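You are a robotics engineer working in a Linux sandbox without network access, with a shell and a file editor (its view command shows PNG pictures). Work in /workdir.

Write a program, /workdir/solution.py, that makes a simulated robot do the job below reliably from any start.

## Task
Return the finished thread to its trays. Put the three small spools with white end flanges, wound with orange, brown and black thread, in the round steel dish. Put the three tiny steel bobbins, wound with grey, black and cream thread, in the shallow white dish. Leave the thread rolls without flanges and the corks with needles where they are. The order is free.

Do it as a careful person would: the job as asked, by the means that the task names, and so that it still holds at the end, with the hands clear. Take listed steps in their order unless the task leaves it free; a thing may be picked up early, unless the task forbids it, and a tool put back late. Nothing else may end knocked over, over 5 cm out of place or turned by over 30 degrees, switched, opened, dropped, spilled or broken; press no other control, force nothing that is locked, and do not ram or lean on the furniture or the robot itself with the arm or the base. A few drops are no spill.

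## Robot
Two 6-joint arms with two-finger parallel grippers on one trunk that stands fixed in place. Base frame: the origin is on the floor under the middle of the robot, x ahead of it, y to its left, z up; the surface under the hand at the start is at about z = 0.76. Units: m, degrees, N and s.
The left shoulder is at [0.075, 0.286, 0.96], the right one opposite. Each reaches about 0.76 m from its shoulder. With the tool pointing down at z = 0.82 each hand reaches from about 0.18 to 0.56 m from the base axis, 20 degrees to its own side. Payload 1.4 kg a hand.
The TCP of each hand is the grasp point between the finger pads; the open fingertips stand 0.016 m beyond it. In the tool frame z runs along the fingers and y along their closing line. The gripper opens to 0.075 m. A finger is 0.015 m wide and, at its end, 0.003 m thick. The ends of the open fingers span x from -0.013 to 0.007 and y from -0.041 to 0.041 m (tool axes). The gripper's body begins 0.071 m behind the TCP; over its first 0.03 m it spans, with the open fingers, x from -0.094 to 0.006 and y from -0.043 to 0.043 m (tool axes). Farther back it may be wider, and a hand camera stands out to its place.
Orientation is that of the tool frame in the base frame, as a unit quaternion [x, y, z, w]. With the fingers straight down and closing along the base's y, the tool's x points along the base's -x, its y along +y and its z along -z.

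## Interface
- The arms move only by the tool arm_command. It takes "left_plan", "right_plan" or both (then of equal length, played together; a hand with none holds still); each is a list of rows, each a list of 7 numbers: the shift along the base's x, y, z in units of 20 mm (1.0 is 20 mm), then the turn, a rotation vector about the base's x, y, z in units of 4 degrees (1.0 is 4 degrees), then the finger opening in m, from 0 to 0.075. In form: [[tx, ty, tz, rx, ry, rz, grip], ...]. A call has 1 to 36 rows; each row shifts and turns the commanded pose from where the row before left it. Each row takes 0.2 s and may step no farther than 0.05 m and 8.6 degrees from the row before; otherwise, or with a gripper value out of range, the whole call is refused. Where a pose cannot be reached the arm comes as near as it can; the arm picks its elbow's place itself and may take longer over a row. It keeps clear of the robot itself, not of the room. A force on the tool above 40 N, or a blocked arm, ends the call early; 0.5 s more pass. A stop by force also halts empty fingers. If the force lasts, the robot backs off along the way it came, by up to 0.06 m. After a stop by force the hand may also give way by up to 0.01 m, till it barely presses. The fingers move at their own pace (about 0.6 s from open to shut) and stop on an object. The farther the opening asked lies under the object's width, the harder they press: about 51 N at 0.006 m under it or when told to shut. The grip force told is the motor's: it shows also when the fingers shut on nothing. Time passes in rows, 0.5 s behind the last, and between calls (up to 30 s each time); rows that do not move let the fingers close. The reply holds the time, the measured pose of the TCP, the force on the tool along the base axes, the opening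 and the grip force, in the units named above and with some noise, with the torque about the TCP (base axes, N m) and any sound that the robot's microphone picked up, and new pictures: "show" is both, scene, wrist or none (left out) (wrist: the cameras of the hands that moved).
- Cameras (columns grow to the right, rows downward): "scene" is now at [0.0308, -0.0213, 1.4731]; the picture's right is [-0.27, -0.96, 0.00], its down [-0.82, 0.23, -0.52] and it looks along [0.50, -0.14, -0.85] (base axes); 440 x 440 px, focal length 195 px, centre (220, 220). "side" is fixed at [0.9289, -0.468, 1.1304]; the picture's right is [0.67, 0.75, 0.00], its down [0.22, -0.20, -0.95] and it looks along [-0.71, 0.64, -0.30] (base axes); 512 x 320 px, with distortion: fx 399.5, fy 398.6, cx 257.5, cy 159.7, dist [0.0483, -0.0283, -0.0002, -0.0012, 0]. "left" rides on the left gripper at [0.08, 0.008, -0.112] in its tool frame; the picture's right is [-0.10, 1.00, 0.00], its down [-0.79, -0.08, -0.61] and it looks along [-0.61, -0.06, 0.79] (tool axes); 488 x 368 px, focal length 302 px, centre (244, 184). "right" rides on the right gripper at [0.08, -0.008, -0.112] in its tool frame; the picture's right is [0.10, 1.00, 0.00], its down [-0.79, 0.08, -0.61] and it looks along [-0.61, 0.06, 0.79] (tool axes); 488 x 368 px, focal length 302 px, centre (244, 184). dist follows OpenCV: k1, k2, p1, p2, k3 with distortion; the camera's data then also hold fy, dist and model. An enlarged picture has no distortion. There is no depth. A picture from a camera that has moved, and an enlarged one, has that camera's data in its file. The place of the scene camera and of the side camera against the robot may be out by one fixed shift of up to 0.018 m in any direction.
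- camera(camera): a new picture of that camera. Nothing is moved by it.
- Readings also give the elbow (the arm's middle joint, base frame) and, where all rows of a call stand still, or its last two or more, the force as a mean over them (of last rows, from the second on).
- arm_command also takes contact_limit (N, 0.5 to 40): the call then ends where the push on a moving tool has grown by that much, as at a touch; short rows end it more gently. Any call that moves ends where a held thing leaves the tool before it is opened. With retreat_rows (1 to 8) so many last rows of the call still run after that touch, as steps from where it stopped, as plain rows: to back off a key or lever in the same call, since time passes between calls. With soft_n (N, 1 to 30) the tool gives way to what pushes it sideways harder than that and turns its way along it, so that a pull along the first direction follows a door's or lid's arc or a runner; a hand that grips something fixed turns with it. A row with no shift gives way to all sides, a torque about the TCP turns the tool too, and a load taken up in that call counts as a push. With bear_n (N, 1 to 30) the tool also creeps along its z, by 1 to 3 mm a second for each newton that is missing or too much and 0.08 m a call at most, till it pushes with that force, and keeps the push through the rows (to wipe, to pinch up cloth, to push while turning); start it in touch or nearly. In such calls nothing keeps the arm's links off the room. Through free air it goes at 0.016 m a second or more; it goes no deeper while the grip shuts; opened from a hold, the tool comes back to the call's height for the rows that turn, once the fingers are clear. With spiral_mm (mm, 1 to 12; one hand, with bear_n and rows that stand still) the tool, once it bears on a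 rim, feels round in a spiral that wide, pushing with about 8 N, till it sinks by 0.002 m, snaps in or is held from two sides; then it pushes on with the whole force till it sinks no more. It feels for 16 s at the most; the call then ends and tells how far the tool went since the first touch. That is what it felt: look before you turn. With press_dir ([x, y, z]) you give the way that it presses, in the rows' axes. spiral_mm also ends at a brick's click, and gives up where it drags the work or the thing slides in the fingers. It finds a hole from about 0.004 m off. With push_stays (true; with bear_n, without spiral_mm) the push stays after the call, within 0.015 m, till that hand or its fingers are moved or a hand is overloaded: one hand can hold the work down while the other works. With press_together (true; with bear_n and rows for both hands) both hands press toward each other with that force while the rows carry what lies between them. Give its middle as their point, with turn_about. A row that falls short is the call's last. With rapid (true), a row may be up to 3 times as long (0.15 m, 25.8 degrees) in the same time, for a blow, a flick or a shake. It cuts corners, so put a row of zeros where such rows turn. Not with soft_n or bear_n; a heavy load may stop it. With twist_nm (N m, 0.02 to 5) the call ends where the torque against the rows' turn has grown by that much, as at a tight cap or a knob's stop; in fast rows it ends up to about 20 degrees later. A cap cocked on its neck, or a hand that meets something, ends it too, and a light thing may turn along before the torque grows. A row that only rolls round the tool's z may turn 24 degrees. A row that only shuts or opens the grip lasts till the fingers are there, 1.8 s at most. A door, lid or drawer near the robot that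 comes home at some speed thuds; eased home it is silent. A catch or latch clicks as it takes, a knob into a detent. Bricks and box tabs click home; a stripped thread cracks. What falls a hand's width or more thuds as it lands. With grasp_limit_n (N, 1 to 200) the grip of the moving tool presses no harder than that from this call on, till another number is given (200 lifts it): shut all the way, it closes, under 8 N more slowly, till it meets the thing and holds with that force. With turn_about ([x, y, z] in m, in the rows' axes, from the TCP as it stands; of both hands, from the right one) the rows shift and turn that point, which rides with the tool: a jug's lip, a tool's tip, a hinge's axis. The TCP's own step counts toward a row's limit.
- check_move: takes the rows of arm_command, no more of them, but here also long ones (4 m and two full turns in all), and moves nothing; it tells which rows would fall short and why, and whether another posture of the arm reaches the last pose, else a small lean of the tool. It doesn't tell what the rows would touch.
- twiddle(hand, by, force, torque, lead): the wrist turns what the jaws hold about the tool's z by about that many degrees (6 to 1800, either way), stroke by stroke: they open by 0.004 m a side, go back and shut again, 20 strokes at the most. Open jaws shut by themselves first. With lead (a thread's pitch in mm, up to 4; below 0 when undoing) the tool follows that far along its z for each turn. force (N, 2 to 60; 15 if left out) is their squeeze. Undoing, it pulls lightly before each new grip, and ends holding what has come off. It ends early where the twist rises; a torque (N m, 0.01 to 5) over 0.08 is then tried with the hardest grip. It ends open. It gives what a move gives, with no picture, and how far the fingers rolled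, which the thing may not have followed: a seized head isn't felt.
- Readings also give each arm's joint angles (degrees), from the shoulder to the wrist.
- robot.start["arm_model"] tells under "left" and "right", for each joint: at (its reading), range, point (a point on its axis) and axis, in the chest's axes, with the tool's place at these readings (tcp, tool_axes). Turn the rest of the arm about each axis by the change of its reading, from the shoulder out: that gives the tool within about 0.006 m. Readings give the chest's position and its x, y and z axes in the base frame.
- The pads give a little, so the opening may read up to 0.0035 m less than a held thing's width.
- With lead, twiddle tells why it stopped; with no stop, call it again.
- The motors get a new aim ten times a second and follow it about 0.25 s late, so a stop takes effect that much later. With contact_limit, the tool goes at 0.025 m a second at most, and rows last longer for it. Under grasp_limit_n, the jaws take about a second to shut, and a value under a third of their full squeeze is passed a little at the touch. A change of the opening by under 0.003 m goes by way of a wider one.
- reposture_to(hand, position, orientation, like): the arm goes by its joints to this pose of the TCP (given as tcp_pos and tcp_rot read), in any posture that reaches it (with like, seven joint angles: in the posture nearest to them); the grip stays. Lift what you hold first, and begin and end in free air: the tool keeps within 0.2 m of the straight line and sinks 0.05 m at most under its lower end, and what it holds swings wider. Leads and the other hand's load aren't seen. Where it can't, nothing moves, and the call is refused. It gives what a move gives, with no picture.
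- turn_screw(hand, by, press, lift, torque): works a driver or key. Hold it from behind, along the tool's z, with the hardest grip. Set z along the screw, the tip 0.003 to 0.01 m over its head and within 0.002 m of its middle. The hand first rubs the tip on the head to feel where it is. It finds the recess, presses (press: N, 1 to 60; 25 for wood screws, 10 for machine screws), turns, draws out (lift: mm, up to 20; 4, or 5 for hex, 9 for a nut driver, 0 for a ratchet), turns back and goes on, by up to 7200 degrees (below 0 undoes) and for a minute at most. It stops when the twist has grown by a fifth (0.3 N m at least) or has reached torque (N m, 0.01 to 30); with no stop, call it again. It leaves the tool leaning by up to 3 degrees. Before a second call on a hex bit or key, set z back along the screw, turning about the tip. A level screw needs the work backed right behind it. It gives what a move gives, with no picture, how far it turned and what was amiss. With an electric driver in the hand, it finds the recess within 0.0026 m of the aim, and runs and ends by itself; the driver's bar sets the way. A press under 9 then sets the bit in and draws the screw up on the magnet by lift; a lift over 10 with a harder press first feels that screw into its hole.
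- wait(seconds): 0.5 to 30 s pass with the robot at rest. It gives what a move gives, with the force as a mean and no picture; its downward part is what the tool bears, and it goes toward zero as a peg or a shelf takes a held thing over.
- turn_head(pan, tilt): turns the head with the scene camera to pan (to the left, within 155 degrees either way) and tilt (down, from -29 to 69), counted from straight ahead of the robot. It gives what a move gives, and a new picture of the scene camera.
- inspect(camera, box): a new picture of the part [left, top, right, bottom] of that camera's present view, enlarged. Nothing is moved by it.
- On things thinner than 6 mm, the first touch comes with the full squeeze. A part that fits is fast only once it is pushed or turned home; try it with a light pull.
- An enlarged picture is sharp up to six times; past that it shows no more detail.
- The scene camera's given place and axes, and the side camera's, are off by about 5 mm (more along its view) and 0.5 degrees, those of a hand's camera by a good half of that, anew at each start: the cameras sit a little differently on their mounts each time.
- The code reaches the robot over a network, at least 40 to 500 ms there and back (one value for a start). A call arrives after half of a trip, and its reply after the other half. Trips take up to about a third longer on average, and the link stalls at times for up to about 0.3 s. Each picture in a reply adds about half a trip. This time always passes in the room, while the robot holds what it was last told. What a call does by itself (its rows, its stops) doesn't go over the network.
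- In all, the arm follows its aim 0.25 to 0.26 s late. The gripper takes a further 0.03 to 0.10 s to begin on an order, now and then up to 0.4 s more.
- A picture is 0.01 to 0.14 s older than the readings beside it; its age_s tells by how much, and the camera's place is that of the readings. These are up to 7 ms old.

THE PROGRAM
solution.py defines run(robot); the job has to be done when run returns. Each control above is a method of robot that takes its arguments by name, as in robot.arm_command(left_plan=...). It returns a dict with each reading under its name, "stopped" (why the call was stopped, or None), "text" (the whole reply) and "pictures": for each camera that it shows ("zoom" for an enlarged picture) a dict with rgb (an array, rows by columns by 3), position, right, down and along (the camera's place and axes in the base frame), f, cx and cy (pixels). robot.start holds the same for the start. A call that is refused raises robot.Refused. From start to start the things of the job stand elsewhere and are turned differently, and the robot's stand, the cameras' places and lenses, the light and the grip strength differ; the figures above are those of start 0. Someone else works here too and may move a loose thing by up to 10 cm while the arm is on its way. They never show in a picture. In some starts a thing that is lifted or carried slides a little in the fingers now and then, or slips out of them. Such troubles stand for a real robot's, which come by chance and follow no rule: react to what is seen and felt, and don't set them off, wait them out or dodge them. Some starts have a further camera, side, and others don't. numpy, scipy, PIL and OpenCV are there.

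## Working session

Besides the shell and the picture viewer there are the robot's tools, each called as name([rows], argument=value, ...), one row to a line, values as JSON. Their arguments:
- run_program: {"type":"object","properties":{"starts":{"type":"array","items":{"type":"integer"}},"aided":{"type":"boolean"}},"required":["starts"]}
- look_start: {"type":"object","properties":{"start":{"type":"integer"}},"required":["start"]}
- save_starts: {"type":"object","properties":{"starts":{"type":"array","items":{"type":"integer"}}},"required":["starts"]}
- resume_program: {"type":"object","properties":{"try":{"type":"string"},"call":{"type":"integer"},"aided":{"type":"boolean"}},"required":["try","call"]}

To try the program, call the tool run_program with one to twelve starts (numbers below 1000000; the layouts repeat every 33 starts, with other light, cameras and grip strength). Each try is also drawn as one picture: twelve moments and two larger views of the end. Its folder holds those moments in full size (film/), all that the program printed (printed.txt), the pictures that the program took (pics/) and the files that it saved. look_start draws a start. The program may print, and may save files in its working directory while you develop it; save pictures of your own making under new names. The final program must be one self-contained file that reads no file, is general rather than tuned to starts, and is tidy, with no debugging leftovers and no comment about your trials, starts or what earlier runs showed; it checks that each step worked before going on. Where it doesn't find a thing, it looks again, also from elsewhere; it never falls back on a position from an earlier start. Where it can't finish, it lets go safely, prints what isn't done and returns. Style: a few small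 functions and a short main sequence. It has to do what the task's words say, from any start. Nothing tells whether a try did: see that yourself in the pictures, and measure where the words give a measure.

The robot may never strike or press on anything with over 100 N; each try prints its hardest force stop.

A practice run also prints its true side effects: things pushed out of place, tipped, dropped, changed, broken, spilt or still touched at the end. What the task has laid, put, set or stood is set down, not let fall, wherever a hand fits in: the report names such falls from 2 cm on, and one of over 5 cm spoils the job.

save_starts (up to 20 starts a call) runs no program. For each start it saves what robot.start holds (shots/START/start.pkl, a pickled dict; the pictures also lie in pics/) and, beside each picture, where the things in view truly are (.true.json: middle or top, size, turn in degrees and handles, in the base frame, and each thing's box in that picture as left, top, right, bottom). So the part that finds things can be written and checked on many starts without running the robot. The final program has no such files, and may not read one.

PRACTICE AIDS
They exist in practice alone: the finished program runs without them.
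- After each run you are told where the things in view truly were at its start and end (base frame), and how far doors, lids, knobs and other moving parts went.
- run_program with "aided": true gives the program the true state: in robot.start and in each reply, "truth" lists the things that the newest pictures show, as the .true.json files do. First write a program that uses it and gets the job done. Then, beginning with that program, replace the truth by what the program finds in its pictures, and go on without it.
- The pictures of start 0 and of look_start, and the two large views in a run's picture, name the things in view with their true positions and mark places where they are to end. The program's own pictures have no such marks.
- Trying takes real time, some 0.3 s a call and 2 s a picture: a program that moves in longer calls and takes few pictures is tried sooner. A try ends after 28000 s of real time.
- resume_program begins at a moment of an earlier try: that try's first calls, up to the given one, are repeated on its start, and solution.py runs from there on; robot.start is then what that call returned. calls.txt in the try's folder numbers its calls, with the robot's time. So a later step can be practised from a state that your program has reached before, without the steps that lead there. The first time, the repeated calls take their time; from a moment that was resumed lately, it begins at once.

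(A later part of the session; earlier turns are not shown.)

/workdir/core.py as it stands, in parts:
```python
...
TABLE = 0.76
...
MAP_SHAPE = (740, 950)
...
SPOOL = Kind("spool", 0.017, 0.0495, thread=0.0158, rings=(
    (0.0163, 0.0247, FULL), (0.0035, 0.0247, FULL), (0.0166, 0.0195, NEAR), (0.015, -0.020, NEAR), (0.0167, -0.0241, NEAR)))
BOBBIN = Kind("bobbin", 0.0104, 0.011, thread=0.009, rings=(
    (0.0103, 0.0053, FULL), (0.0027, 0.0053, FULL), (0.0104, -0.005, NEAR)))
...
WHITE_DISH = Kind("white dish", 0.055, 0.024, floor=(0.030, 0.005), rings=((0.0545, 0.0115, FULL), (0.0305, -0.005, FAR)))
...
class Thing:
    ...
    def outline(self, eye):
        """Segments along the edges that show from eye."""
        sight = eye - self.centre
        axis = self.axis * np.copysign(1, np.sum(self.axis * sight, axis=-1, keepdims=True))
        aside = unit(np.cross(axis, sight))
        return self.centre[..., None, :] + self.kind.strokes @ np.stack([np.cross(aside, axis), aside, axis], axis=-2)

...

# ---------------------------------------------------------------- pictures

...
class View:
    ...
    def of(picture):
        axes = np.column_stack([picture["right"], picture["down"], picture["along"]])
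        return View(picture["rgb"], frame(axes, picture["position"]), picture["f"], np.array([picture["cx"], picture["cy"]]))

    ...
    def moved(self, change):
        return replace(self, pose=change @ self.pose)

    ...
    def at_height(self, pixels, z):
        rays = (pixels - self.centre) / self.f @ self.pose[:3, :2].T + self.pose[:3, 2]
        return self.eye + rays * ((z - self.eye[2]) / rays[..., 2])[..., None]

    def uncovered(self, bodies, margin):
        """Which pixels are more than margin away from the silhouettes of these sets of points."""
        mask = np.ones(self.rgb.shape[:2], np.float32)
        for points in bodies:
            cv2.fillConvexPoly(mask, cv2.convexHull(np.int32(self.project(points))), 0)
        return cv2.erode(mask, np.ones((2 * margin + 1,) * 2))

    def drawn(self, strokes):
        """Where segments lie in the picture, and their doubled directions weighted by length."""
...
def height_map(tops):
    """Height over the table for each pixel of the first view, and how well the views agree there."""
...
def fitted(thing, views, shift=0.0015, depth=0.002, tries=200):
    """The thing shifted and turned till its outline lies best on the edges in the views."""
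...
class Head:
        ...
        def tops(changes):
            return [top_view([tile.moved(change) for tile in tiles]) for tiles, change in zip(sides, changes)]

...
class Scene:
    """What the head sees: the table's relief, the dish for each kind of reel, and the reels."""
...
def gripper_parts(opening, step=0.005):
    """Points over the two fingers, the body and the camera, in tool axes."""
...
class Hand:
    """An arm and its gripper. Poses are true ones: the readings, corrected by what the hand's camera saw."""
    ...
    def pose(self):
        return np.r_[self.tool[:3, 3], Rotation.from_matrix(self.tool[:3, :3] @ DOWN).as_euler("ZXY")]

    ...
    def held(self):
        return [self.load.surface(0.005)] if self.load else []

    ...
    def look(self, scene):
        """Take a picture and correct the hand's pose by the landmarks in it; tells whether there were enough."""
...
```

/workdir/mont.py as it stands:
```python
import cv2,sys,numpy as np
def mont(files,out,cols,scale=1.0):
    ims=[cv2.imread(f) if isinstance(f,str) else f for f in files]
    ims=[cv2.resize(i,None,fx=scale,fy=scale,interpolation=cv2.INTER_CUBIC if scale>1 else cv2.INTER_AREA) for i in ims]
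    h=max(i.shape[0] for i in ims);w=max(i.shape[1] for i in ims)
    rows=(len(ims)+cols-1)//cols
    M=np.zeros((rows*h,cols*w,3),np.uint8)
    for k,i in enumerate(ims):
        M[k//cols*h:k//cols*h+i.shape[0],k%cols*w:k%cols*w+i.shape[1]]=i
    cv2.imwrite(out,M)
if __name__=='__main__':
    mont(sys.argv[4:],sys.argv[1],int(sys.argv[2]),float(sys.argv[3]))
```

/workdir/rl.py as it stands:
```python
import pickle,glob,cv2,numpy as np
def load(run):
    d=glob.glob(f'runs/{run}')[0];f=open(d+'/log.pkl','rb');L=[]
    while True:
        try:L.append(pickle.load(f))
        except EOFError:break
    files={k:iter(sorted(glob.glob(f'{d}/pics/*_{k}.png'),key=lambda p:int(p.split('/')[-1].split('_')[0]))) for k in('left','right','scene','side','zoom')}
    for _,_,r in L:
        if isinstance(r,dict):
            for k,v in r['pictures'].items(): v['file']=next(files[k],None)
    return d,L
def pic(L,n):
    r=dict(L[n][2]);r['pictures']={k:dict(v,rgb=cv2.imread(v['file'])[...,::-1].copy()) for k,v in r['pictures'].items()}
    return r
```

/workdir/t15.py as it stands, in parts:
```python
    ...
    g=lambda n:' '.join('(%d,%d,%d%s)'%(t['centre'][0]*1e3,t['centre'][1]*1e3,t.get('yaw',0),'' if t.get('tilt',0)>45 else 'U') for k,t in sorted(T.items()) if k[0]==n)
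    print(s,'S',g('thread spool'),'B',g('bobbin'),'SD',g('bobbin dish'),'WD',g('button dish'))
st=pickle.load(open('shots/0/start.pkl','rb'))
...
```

```bash
cd /workdir && cat > kp.py <<'E'
from rl import *
from core import *
import core,sys,time
from mont import mont
np.set_printoptions(precision=1,suppress=True,linewidth=200)
KN={k.name:k for k in (SPOOL,BOBBIN,STEEL_DISH,WHITE_DISH,BARE_TABLE)}
TK={'thread spool':SPOOL,'bobbin':BOBBIN,'bobbin dish':STEEL_DISH,'button dish':WHITE_DISH}
def th(t): return t and Thing(KN[t[0]],*t[1:])
def keeps(d):
    f=open(d+'/keep.pkl','rb')
    while True:
        try:yield pickle.load(f)
        except EOFError:return
def tops_of(k): return [View(cv2.imdecode(t[0],1),*t[1:]) for t in k[2]]
def aims(run):
    d,L=load(run)
    for k in keeps(d):
        if k[0]=='scene': sc=k;continue
        _,n,side,mount,off,skew,ld,thing=k
        if n>=len(L) or side not in L[n][2]['pictures']: continue
        h=Hand.__new__(Hand);h.side,h.reading,h.mount,h.offset,h.skew,h.load=side,pic(L,n),mount,off,Rotation.from_rotvec(skew),th(ld)
        h.command=lambda *a,**k:None;h.shoulder=np.array([.06,.3 if side=='left' else -.3,.96])
        yield n,sc,h,th(thing)
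def view_of(h):
    view=replace(View.of(h.reading['pictures'][h.side]),pose=h.mount)
    view.clear=view.uncovered([*gripper_parts(h.width)[:3],*h.held()],7)
    return view.moved(h.tool)
def draw(v,things,cols=((0,0,255),(0,255,0)),text='',sc=1):
    im=cv2.resize(v.rgb[...,::-1],None,fx=sc,fy=sc,interpolation=cv2.INTER_CUBIC)
    if v.clear is not None: cv2.drawContours(im,[c*sc for c in cv2.findContours(np.uint8(v.clear),cv2.RETR_LIST,cv2.CHAIN_APPROX_SIMPLE)[0]],-1,(255,100,0),1)
    for t,c in zip(things,list(cols)+[cols[-1]]*20):
        for p in v.drawn(t.outline(v.eye))[0]: cv2.circle(im,tuple(int(x) for x in p*sc),1,c,-1)
    cv2.putText(im,text,(4,im.shape[0]-8),0,.55,(0,255,255),1)
    return im
def truth(L,a,b):
    T={}
    for n in range(max(a,0),b+1):
        for t in L[n][2].get('truth',[]):
            if t['name'] in TK: T[t['name'],tuple(np.round(np.array(t['centre'])/.004))]=t
    o=[]
    for t in T.values():
        y=np.radians(t['yaw']+90);tl=np.radians(t['tilt'])
        o.append(Thing(TK[t['name']],np.array(t['centre']),np.array([np.cos(y)*np.sin(tl),np.sin(y)*np.sin(tl),np.cos(tl)])))
    return o
E
cat > t21.py <<'E'
from kp import *
ims=[]
for a in sys.argv[1:]:
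    run,ns=a.split(':');ns=list(map(int,ns.split(',')))
    for n,k,h,t in aims(run):
        if n in ns:
            sc=Scene.__new__(Scene);sc.tops=tops=tops_of(k);hh,sc.trust=height_map(tops);sc.heights=hh.clip(0)*(sc.trust>.45)
            px=np.dstack(np.indices(MAP_SHAPE)[::-1])+.5;sc.points=tops[0].at_height(px,TABLE+sc.heights);sc.flat=tops[0].at_height(px,TABLE+.015)
            v,sure=h.look(sc);seen=fitted(t,[v],*((0.003, 0.0005) if sure else (0.006, 0.003)), tries=2000)
            ims.append(draw(v,[t,seen],text=f'{run} {n} {sure} {np.degrees(h.pose[3:]).round()}'))
mont(ims,'v/a.png',3)
E
python t21.py 010_start0:116 010_start27:37,162,222,244,287 010_start8:181 010_start20:97,277
```

```text
(no output)
```

View /workdir/v/a.png

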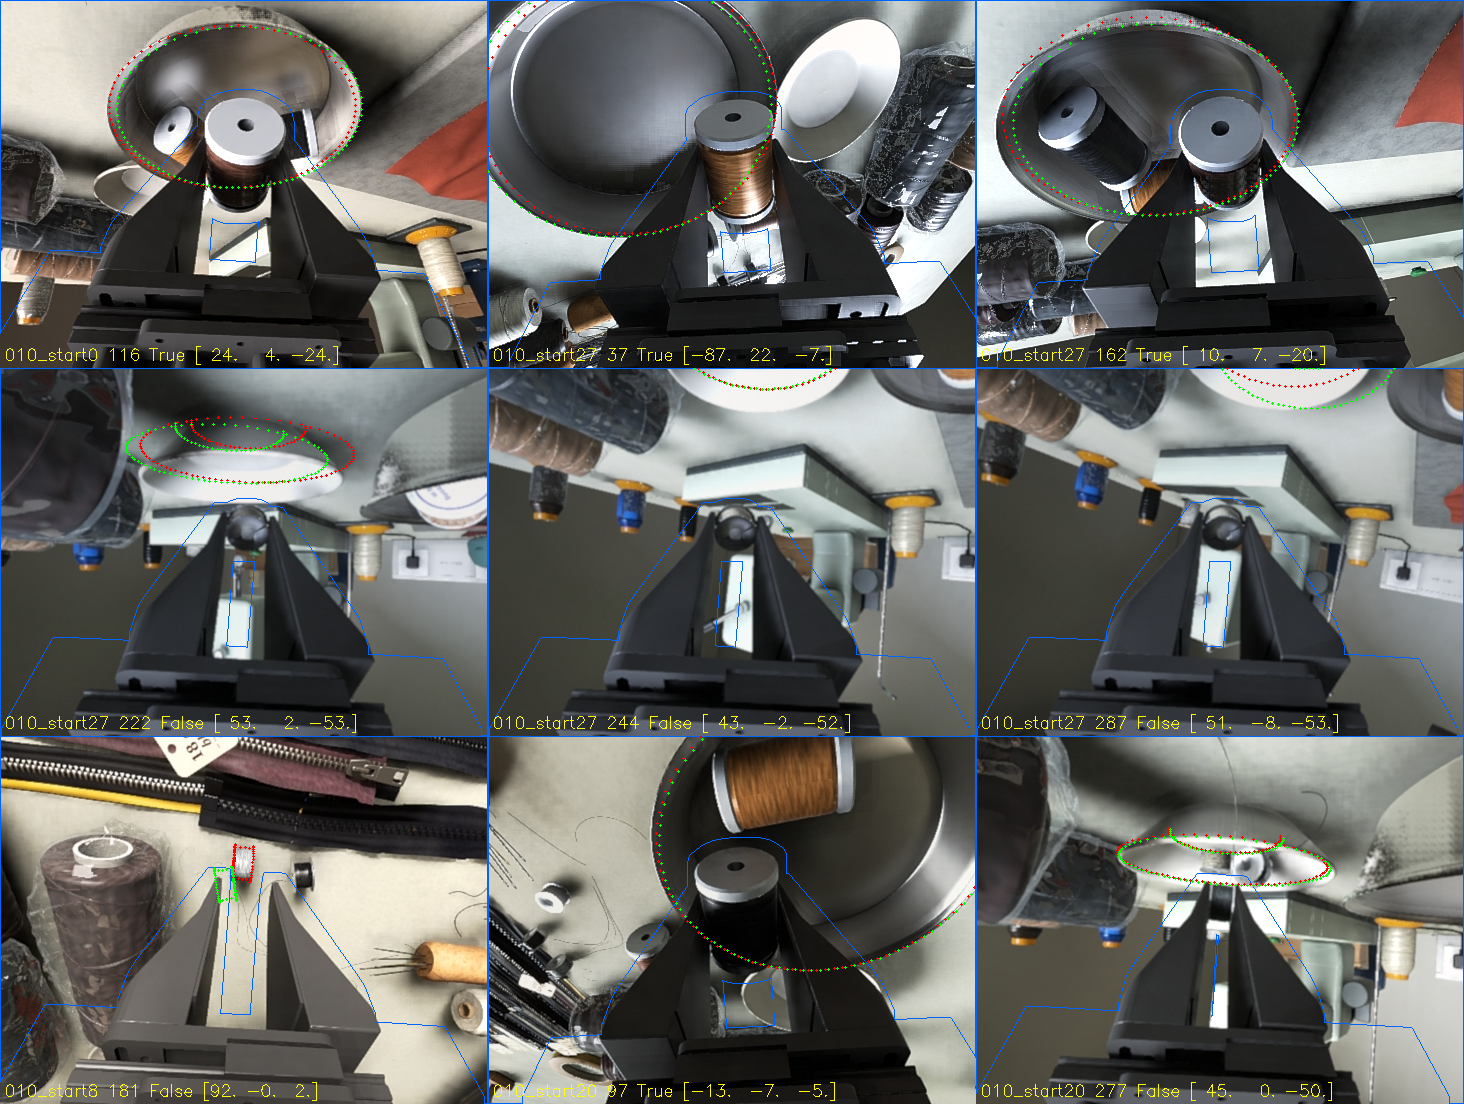

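```bash
cd /workdir && wc -l core.py harness.py && sed -n 1,420p core.py
```

```text
  840 core.py
   56 harness.py
  896 total
"""Put the flanged spools in the steel dish and the bobbins in the white dish.

Each round the head looks at the table from two sides, which gives a height map and the things on it.
One reel is then carried over; the hand finds its true place by matching its camera against that map.
"""
from contextlib import suppress
from dataclasses import dataclass, replace
from functools import cached_property

import cv2
import numpy as np
from scipy import ndimage
from scipy.optimize import least_squares
from scipy.spatial.transform import Rotation

TABLE = 0.76
UP = np.array([0.0, 0.0, 1.0])
DOWN = np.diag([-1.0, 1.0, -1.0])
COUNT = 3
ROUNDS = 10
AWKWARD = 12
OUTLOOKS = ((40, 58), (-40, 58), (55, 66))
PIXEL = 0.0008
VOXEL = 0.002
MAP_CORNER = np.array([0.75, 0.38])
MAP_SHAPE = (740, 950)
WIGGLE = np.array([(-0.0017, 0.0022, -0.0065), (0, 1, 0.3)])
FULL, NEAR, FAR = (0, 360), (-90, 90), (70, 290)

# A finger in tool axes, y counted from its pad: its edge as the hand's camera sees it,
# and its cross sections as (z, x of its back, thickness).
FINGER_EDGE = np.array([(6, 15.5, -31.4), (6, 7.6, -12.9), (6, 2.3, 15.1),
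                        (4.9, 0.4, 16), (-7.5, 0.4, 16), (-36.1, 0.4, -24.3)]) / 1000
FINGER_SECTIONS = np.array([(-62, -94, 22), (-47, -94, 22), (-32, -48, 16), (-13, -28, 8), (16, -7.5, 3)]) / 1000


class Trouble(Exception):
    """A step did not work."""


# ---------------------------------------------------------------- geometry

def frame(rotation=np.eye(3), position=(0, 0, 0)):
    pose = np.eye(4)
    pose[:3, :3], pose[:3, 3] = rotation, position
    return pose


def twist(values):
    """The frame for a rotation vector followed by a shift."""
    return frame(Rotation.from_rotvec(values[:3]).as_matrix(), values[3:])


def norm(vector):
    return np.linalg.norm(vector, axis=-1)


def unit(vector):
    return vector / (norm(vector)[..., None] + 1e-12)


def segments(line):
    """The points of a line as pairs of segment ends."""
    return np.repeat(line, 2, axis=0)[1:-1]


def best_of(score, spread, tries=300, rounds=8):
    """The values, within about spread of zero, that score best. score takes many rows of values at once."""
    rng = np.random.default_rng(0)
    elite = np.zeros((1, len(spread)))
    for step in np.geomspace(1, 0.04, rounds):
        values = np.r_[elite, rng.choice(elite, tries) + step * rng.normal(0, spread, (tries, len(spread)))]
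        scores = score(values)
        elite = values[np.argsort(-scores)[:tries // 25]]
    return elite[0], scores.max()


def attitude(pose):
    """The tool's axes for a pose (x, y, z, yaw, lean, pitch); with all angles zero the fingers point down."""
    return Rotation.from_euler("ZXY", pose[..., 3:]).as_matrix() @ DOWN


def carried(pose, points):
    """Where points given in tool axes are at a pose."""
    return pose[..., None, :3] + points @ np.swapaxes(attitude(pose), -1, -2)


def raised(pose, height):
    return pose + np.multiply.outer(height, np.eye(6)[2])


def backed(pose, distance):
    """The pose drawn upward along the finger pads."""
    upward = -attitude(pose * [1, 1, 1, 1, 1, 0])[..., 2]
    return pose + distance * upward @ np.eye(3, 6)


# ---------------------------------------------------------------- the things

@dataclass(frozen=True)
class Kind:
    """A round thing. rings are its edges as (radius, place along the axis, arc in sight);
    a reel has the radius of its thread, a dish the (radius, height) of its floor."""
    name: str
    radius: float
    length: float
    rings: tuple
    thread: float = 0.0
    floor: tuple = ()

    @cached_property
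    def strokes(self):
        lines = []
        for radius, place, arc in self.rings:
            turn = np.radians(np.linspace(*arc, 3 + int(np.ptp(arc) * radius ** 0.5 * 0.9)))
            lines.append(np.c_[radius * np.cos(turn), radius * np.sin(turn), np.full(len(turn), place)])
        for y in (-self.thread, self.thread) if self.thread else ():
            lines.append(np.linspace([0, y, -0.4 * self.length], [0, y, 0.3 * self.length], 2 + int(self.length / 0.004)))
        return np.concatenate([segments(line) for line in lines])


SPOOL = Kind("spool", 0.017, 0.0495, thread=0.0158, rings=(
    (0.0163, 0.0247, FULL), (0.0035, 0.0247, FULL), (0.0166, 0.0195, NEAR), (0.015, -0.020, NEAR), (0.0167, -0.0241, NEAR)))
BOBBIN = Kind("bobbin", 0.0104, 0.011, thread=0.009, rings=(
    (0.0103, 0.0053, FULL), (0.0027, 0.0053, FULL), (0.0104, -0.005, NEAR)))
STEEL_DISH = Kind("steel dish", 0.074, 0.042, floor=(0.062, 0.014), rings=((0.074, 0.020, FULL),))
WHITE_DISH = Kind("white dish", 0.055, 0.024, floor=(0.030, 0.005), rings=((0.0545, 0.0115, FULL), (0.0305, -0.005, FAR)))
BARE_TABLE = Kind("table", 0.09, 0, floor=(0.09, 0), rings=())
HOME = {SPOOL: STEEL_DISH, BOBBIN: WHITE_DISH}


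@dataclass(eq=False)
class Thing:
    kind: Kind
    centre: np.ndarray
    axis: np.ndarray
    score: float = 0.0

    def outline(self, eye):
        """Segments along the edges that show from eye."""
        sight = eye - self.centre
        axis = self.axis * np.copysign(1, np.sum(self.axis * sight, axis=-1, keepdims=True))
        aside = unit(np.cross(axis, sight))
        return self.centre[..., None, :] + self.kind.strokes @ np.stack([np.cross(aside, axis), aside, axis], axis=-2)

    def extent(self, direction):
        """How far the thing reaches from its centre in a direction."""
        along = np.abs(np.sum(self.axis * direction, axis=-1)).clip(0, 1)
        return along * self.kind.length / 2 + np.sqrt(1 - along ** 2) * self.kind.radius

    def covers(self, points, margin):
        along = (points - self.centre) @ self.axis
        across = norm(points - self.centre - along[..., None] * self.axis)
        return (np.abs(along) < self.kind.length / 2 + margin) & (across < self.kind.radius + margin)

    def surface(self, step):
        """Points all over a reel, or over the inside of a dish."""
        radius, half = self.kind.radius, self.kind.length / 2
        profile = [(0, -half), (radius, -half), (radius, half), (0, half)]
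        if self.kind.floor:
            floor = np.array(self.kind.floor) - [0, half]
            profile = [floor, (radius - 0.002, half), (radius, half)]
        rings = []
        for r, z in subdivided(np.array(profile), step):
            turn = np.linspace(0, 2 * np.pi, int(2 * np.pi * r / step) + 1, endpoint=False)
            rings.append(np.c_[np.full(len(turn), z), r * np.cos(turn), r * np.sin(turn)])
        return self.centre + np.concatenate(rings) @ [self.axis, *np.linalg.svd([self.axis])[2][1:]]


def subdivided(line, step):
    parts = [np.linspace(a, b, int(norm(b - a) / step) + 1, endpoint=False) for a, b in zip(line, line[1:])]
    return np.concatenate(parts + [line[-1:]])


# ---------------------------------------------------------------- pictures

def blur(image, sigma):
    return cv2.GaussianBlur(image, (0, 0), sigma)


def sample(image, pixels):
    grid = np.float32(pixels - 0.5).reshape(-1, pixels.shape[-2], 2)
    return cv2.remap(image, grid, None, cv2.INTER_CUBIC).reshape(pixels.shape[:-1] + image.shape[2:])


def texture(rgb):
    """Fine detail at even contrast, whatever the exposure."""
    grey = np.log(rgb.mean(axis=2, dtype=np.float32) + 20)
    detail = blur(grey, 0.8) - blur(grey, 3)
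    return detail / np.sqrt(blur(detail ** 2, 3) + 0.015 ** 2)


@dataclass
class View:
    rgb: np.ndarray
    pose: np.ndarray
    f: float
    centre: np.ndarray
    clear: np.ndarray = None

    @staticmethod
    def of(picture):
        axes = np.column_stack([picture["right"], picture["down"], picture["along"]])
        return View(picture["rgb"], frame(axes, picture["position"]), picture["f"], np.array([picture["cx"], picture["cy"]]))

    @property
    def eye(self):
        return self.pose[:3, 3]

    @cached_property
    def edges(self):
        """Sharp edges by their doubled angle, so that it does not matter which side is the lighter."""
        image = blur(np.log(np.float32(self.rgb) + 40), 0.6)
        gx, gy = cv2.Scharr(image, -1, 1, 0) / 32, cv2.Scharr(image, -1, 0, 1) / 32
        power = (gx ** 2 + gy ** 2).mean(axis=2)
        field = np.dstack([(gy ** 2 - gx ** 2).mean(axis=2), (-2 * gx * gy).mean(axis=2)])
        field /= (power + blur(power, 2) + 0.015 ** 2)[..., None] / 2
        return field - blur(field, 5)

    def moved(self, change):
        return replace(self, pose=change @ self.pose)

    def project(self, points):
        local = (points - self.eye) @ self.pose[:3, :3]
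        return local[..., :2] / np.maximum(local[..., 2:], 0.005) * self.f + self.centre

    def at_height(self, pixels, z):
        rays = (pixels - self.centre) / self.f @ self.pose[:3, :2].T + self.pose[:3, 2]
        return self.eye + rays * ((z - self.eye[2]) / rays[..., 2])[..., None]

    def uncovered(self, bodies, margin):
        """Which pixels are more than margin away from the silhouettes of these sets of points."""
        mask = np.ones(self.rgb.shape[:2], np.float32)
        for points in bodies:
            cv2.fillConvexPoly(mask, cv2.convexHull(np.int32(self.project(points))), 0)
        return cv2.erode(mask, np.ones((2 * margin + 1,) * 2))

    def drawn(self, strokes):
        """Where segments lie in the picture, and their doubled directions weighted by length."""
        ends = self.project(strokes)
        first, last = ends[..., 0::2, :], ends[..., 1::2, :]
        dx, dy = np.moveaxis(last - first, -1, 0)
        length = np.sqrt(dx * dx + dy * dy) + 1e-9
        weight = 1 / (length * length.sum(axis=-1, keepdims=True))
        return (first + last) / 2, np.stack([(dx * dx - dy * dy) * weight, 2 * dx * dy * weight], axis=-1)

    def evidence(self, strokes):
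        """The edges under the segments, and the segments' directions weighted by how much of them is in clear sight."""
        pixels, directions = self.drawn(strokes)
        if self.clear is not None:
            directions *= sample(self.clear, pixels)[..., None]
            directions /= np.maximum(norm(directions).sum(axis=-1), 0.3)[..., None, None]
        return sample(self.edges, pixels), directions

    def agreement(self, strokes):
        return np.multiply(*self.evidence(strokes)).sum(axis=(-1, -2))

    def support(self, thing):
        """How well a thing's outline agrees in the direction where it agrees least."""
        edges, directions = self.evidence(thing.outline(self.eye))
        weights = np.c_[directions, -directions].clip(0)
        return np.min(np.sum(edges * unit(directions), axis=1) @ weights / (weights.sum(axis=0) + 0.001))


def top_view(tiles):
    """Join pictures taken from one place into one that looks straight down on the table."""
    eye = tiles[0].eye
    top = View(None, frame([[0, -1, 0], [-1, 0, 0], [0, 0, -1]], eye),
               (eye[2] - TABLE) / PIXEL, (MAP_CORNER - eye[:2])[::-1] / PIXEL)
    corners = np.float32([[200, 200], [700, 200], [700, 600], [200, 600]])
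    total = np.zeros(MAP_SHAPE + (4,), np.float32)
    for tile in tiles:
        seen = np.float32(tile.project(top.at_height(corners, TABLE)))
        warp = cv2.getPerspectiveTransform(seen - 0.5, corners - 0.5)
        fade = np.sqrt(np.outer(*map(np.hanning, tile.rgb.shape[:2])))[..., None]
        total += cv2.warpPerspective(np.float32(np.dstack([tile.rgb * fade, fade])), warp, MAP_SHAPE[::-1], flags=cv2.INTER_CUBIC)
    top.rgb = np.uint8(np.clip(total[..., :3] / np.maximum(total[..., 3:], 0.001), 0, 255))
    return top


def height_map(tops):
    """Height over the table for each pixel of the first view, and how well the views agree there."""
    first, second = (texture(top.rgb) for top in tops)
    heights = np.arange(-0.010, 0.090, 0.002, dtype=np.float32)
    baseline = (tops[0].eye - tops[1].eye)[1::-1] / PIXEL
    matches = np.empty((len(heights),) + MAP_SHAPE, np.float32)
    for layer, height in zip(matches, heights):
        shift = baseline * height / (tops[0].eye[2] - TABLE - height)
        other = cv2.warpAffine(second, np.c_[np.eye(2), shift], MAP_SHAPE[::-1], flags=cv2.INTER_LANCZOS4)
        match = blur(first * other, 2.5) / (blur(first ** 2 + other ** 2, 2.5) / 2 + 0.1)
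        layer[:] = (2 * match + blur(match, 8)) / 3
    best = matches.max(axis=0)
    return cv2.medianBlur(heights[matches.argmax(axis=0)], 5), np.minimum(best, best - matches.mean(axis=0) + 0.2)


# ---------------------------------------------------------------- finding things

def resting(kind, xy):
    """The ways in which a thing can rest on the table at xy."""
    turns = np.radians(np.arange(0, 180, 7.5)) if kind.thread else []
    lying = [Thing(kind, np.r_[xy, TABLE + kind.radius], np.array([np.cos(t), np.sin(t), 0])) for t in turns]
    return lying + [Thing(kind, np.r_[xy, TABLE + kind.length / 2], UP)]


def stencil(thing, view, pad):
    pixels, directions = view.drawn(thing.outline(view.eye))
    cols, rows = np.rint(pixels - view.project(thing.centre) + pad).astype(int).T
    image = np.zeros((2 * pad + 1, 2 * pad + 1, 2), np.float32)
    np.add.at(image, (rows, cols), directions)
    image = blur(image, 1)
    return image / np.linalg.norm(image)


def candidates(kind, top, count, allowed=np.ones(MAP_SHAPE), block=190):
    """The places in a top view that look most like the outline of this kind."""
    pad = int((kind.radius + kind.length / 2) / PIXEL) + 12
    edges = np.pad(top.edges, ((pad, pad), (pad, pad), (0, 0)))
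    found = []
    for row in range(0, MAP_SHAPE[0], block):
        for col in range(0, MAP_SHAPE[1], block):
            window = edges[row:row + block + 2 * pad, col:col + block + 2 * pad]
            poses = resting(kind, top.at_height(np.array([col, row]) + block / 2, TABLE)[:2])
            scores = np.array([cv2.matchTemplate(window, stencil(pose, top, pad), cv2.TM_CCORR) for pose in poses])
            best = scores.max(axis=0) * allowed[row:row + block, col:col + block]
            for r, c in np.argwhere((best == ndimage.maximum_filter(best, 11)) & (best > 0)):
                pose = poses[scores[:, r, c].argmax()]
                centre = top.at_height(np.array([col + c, row + r]) + 0.5, pose.centre[2])
                found.append(replace(pose, centre=centre, score=best[r, c]))
    return sorted(found, key=lambda thing: -thing.score)[:count]


def fitted(thing, views, shift=0.0015, depth=0.002, tries=200):
    """The thing shifted and turned till its outline lies best on the edges in the views."""
    axes = np.array([[1, 0, 0], [0, 1, 0], unit(views[0].eye - thing.centre)])

    def varied(x):
        return replace(thing, centre=thing.centre + x[..., :3] @ axes, axis=unit(thing.axis + x[..., 3:]))

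    def score(x):
        return np.mean([view.agreement(varied(x).outline(view.eye)) for view in views], axis=0) - (0.1 * x[:, 2] / depth) ** 2

    turn = 0.1 if thing.kind.thread else 0
    best, value = best_of(score, [shift, shift, depth, turn, turn, turn / 2], tries)
    return replace(varied(best), score=value)


def find_dish(kind, tops, depth=0.0002):
    dish = max((fitted(guess, tops, 0.002, depth, 500) for guess in candidates(kind, tops[0], 4)), key=lambda thing: thing.score)
    if dish.score < 0.25:
        raise Trouble(f"the {kind.name} is not in sight")
    return dish


def align_pair(tops, pans):
    """Corrections for both head poses, from the error of the mount that makes matching rays meet."""
    sift = cv2.SIFT_create(3000)
    images = [np.uint8(np.clip(128 + 50 * texture(top.rgb), 0, 255)) for top in tops]
    (keys_a, looks_a), (keys_b, looks_b) = (sift.detectAndCompute(image, None) for image in images)
    good = [m for m, other in cv2.BFMatcher().knnMatch(looks_a, looks_b, 2) if m.distance < 0.7 * other.distance]
    pixels = np.array([(keys_a[m.queryIdx].pt, keys_b[m.trainIdx].pt) for m in good]) + 0.5
    pixels = pixels[norm(pixels[:, 0] - pixels[:, 1]) < 80]
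    heads = [twist([0, 0, np.radians(pan), *top.eye]) for top, pan in zip(tops, pans)]

    def corrections(mount):
        return [head @ twist([*mount[:2], 0, *mount[2:], 0]) @ np.linalg.inv(head) for head in heads]

    def misses(mount):
        a, b = (tops[i].moved(change).at_height(pixels[:, i], TABLE) for i, change in enumerate(corrections(mount)))
        gap = (a - b) / PIXEL
        return np.r_[gap[:, 0], np.median(gap[:, 1]), mount / 0.05]

    mount = np.zeros(4)
    for loss in ("soft_l1", "cauchy"):
        mount = least_squares(misses, mount, loss=loss, f_scale=0.5, x_scale=0.01).x
    return corrections(mount)


def level_pair(tops):
    """Corrections that give the white dish its known size and stand it on the table."""
    centres = [find_dish(WHITE_DISH, [top], depth=0.02).centre for top in tops]
    z = np.mean(centres, axis=0)[2]
    sideways = [top.at_height(top.project(centre), z)[1] for top, centre in zip(tops, centres)]
    return [frame(position=[0, np.mean(sideways) - y, TABLE + WHITE_DISH.length / 2 - z]) for y in sideways]


class Head:
    def __init__(self, robot):
        self.robot, self.corrections = robot, {}

    def tiles(self, pan, tilt):
        """Enlarged pictures that cover the table in front of the robot."""
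        whole = View.of(self.robot.turn_head(pan=pan, tilt=tilt)["pictures"]["scene"])
        size, side = len(whole.rgb), int(whole.f * 0.48)
        spots = whole.project(np.mgrid[0.2:0.73:20j, -0.33:0.35:25j, TABLE:TABLE:1j].reshape(3, -1).T).clip(0, size)
        cells, counts = np.unique((spots - spots.min(axis=0)) // (0.88 * side), axis=0, return_counts=True)
        corners = (spots.min(axis=0) + (0.88 * cells[counts > 3] - 0.06) * side).clip(0, size - side).astype(int).tolist()
        replies = [self.robot.inspect(camera="scene", box=[x, y, x + side, y + side]) for x, y in corners]
        return [View.of(reply["pictures"]["zoom"]) for reply in replies]

    def survey(self, pan, tilt):
        sides = self.tiles(pan, tilt), self.tiles(-pan, tilt)

        def tops(changes):
            return [top_view([tile.moved(change) for tile in tiles]) for tiles, change in zip(sides, changes)]

        if (pan, tilt) not in self.corrections:
            aligned = align_pair(tops([frame(), frame()]), (pan, -pan))
            self.corrections[pan, tilt] = np.matmul(level_pair(tops(aligned)), aligned)
        return Scene(tops(self.corrections[pan, tilt]))


class Scene:
    """What the head sees: the table's relief, the dish for each kind of reel, and the reels."""

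    def __init__(self, tops):
        self.tops = tops
        heights, self.trust = height_map(tops)
        self.heights = heights.clip(0) * (self.trust > 0.45)
        pixels = np.dstack(np.indices(MAP_SHAPE)[::-1]) + 0.5
        self.points = tops[0].at_height(pixels, TABLE + self.heights)
```

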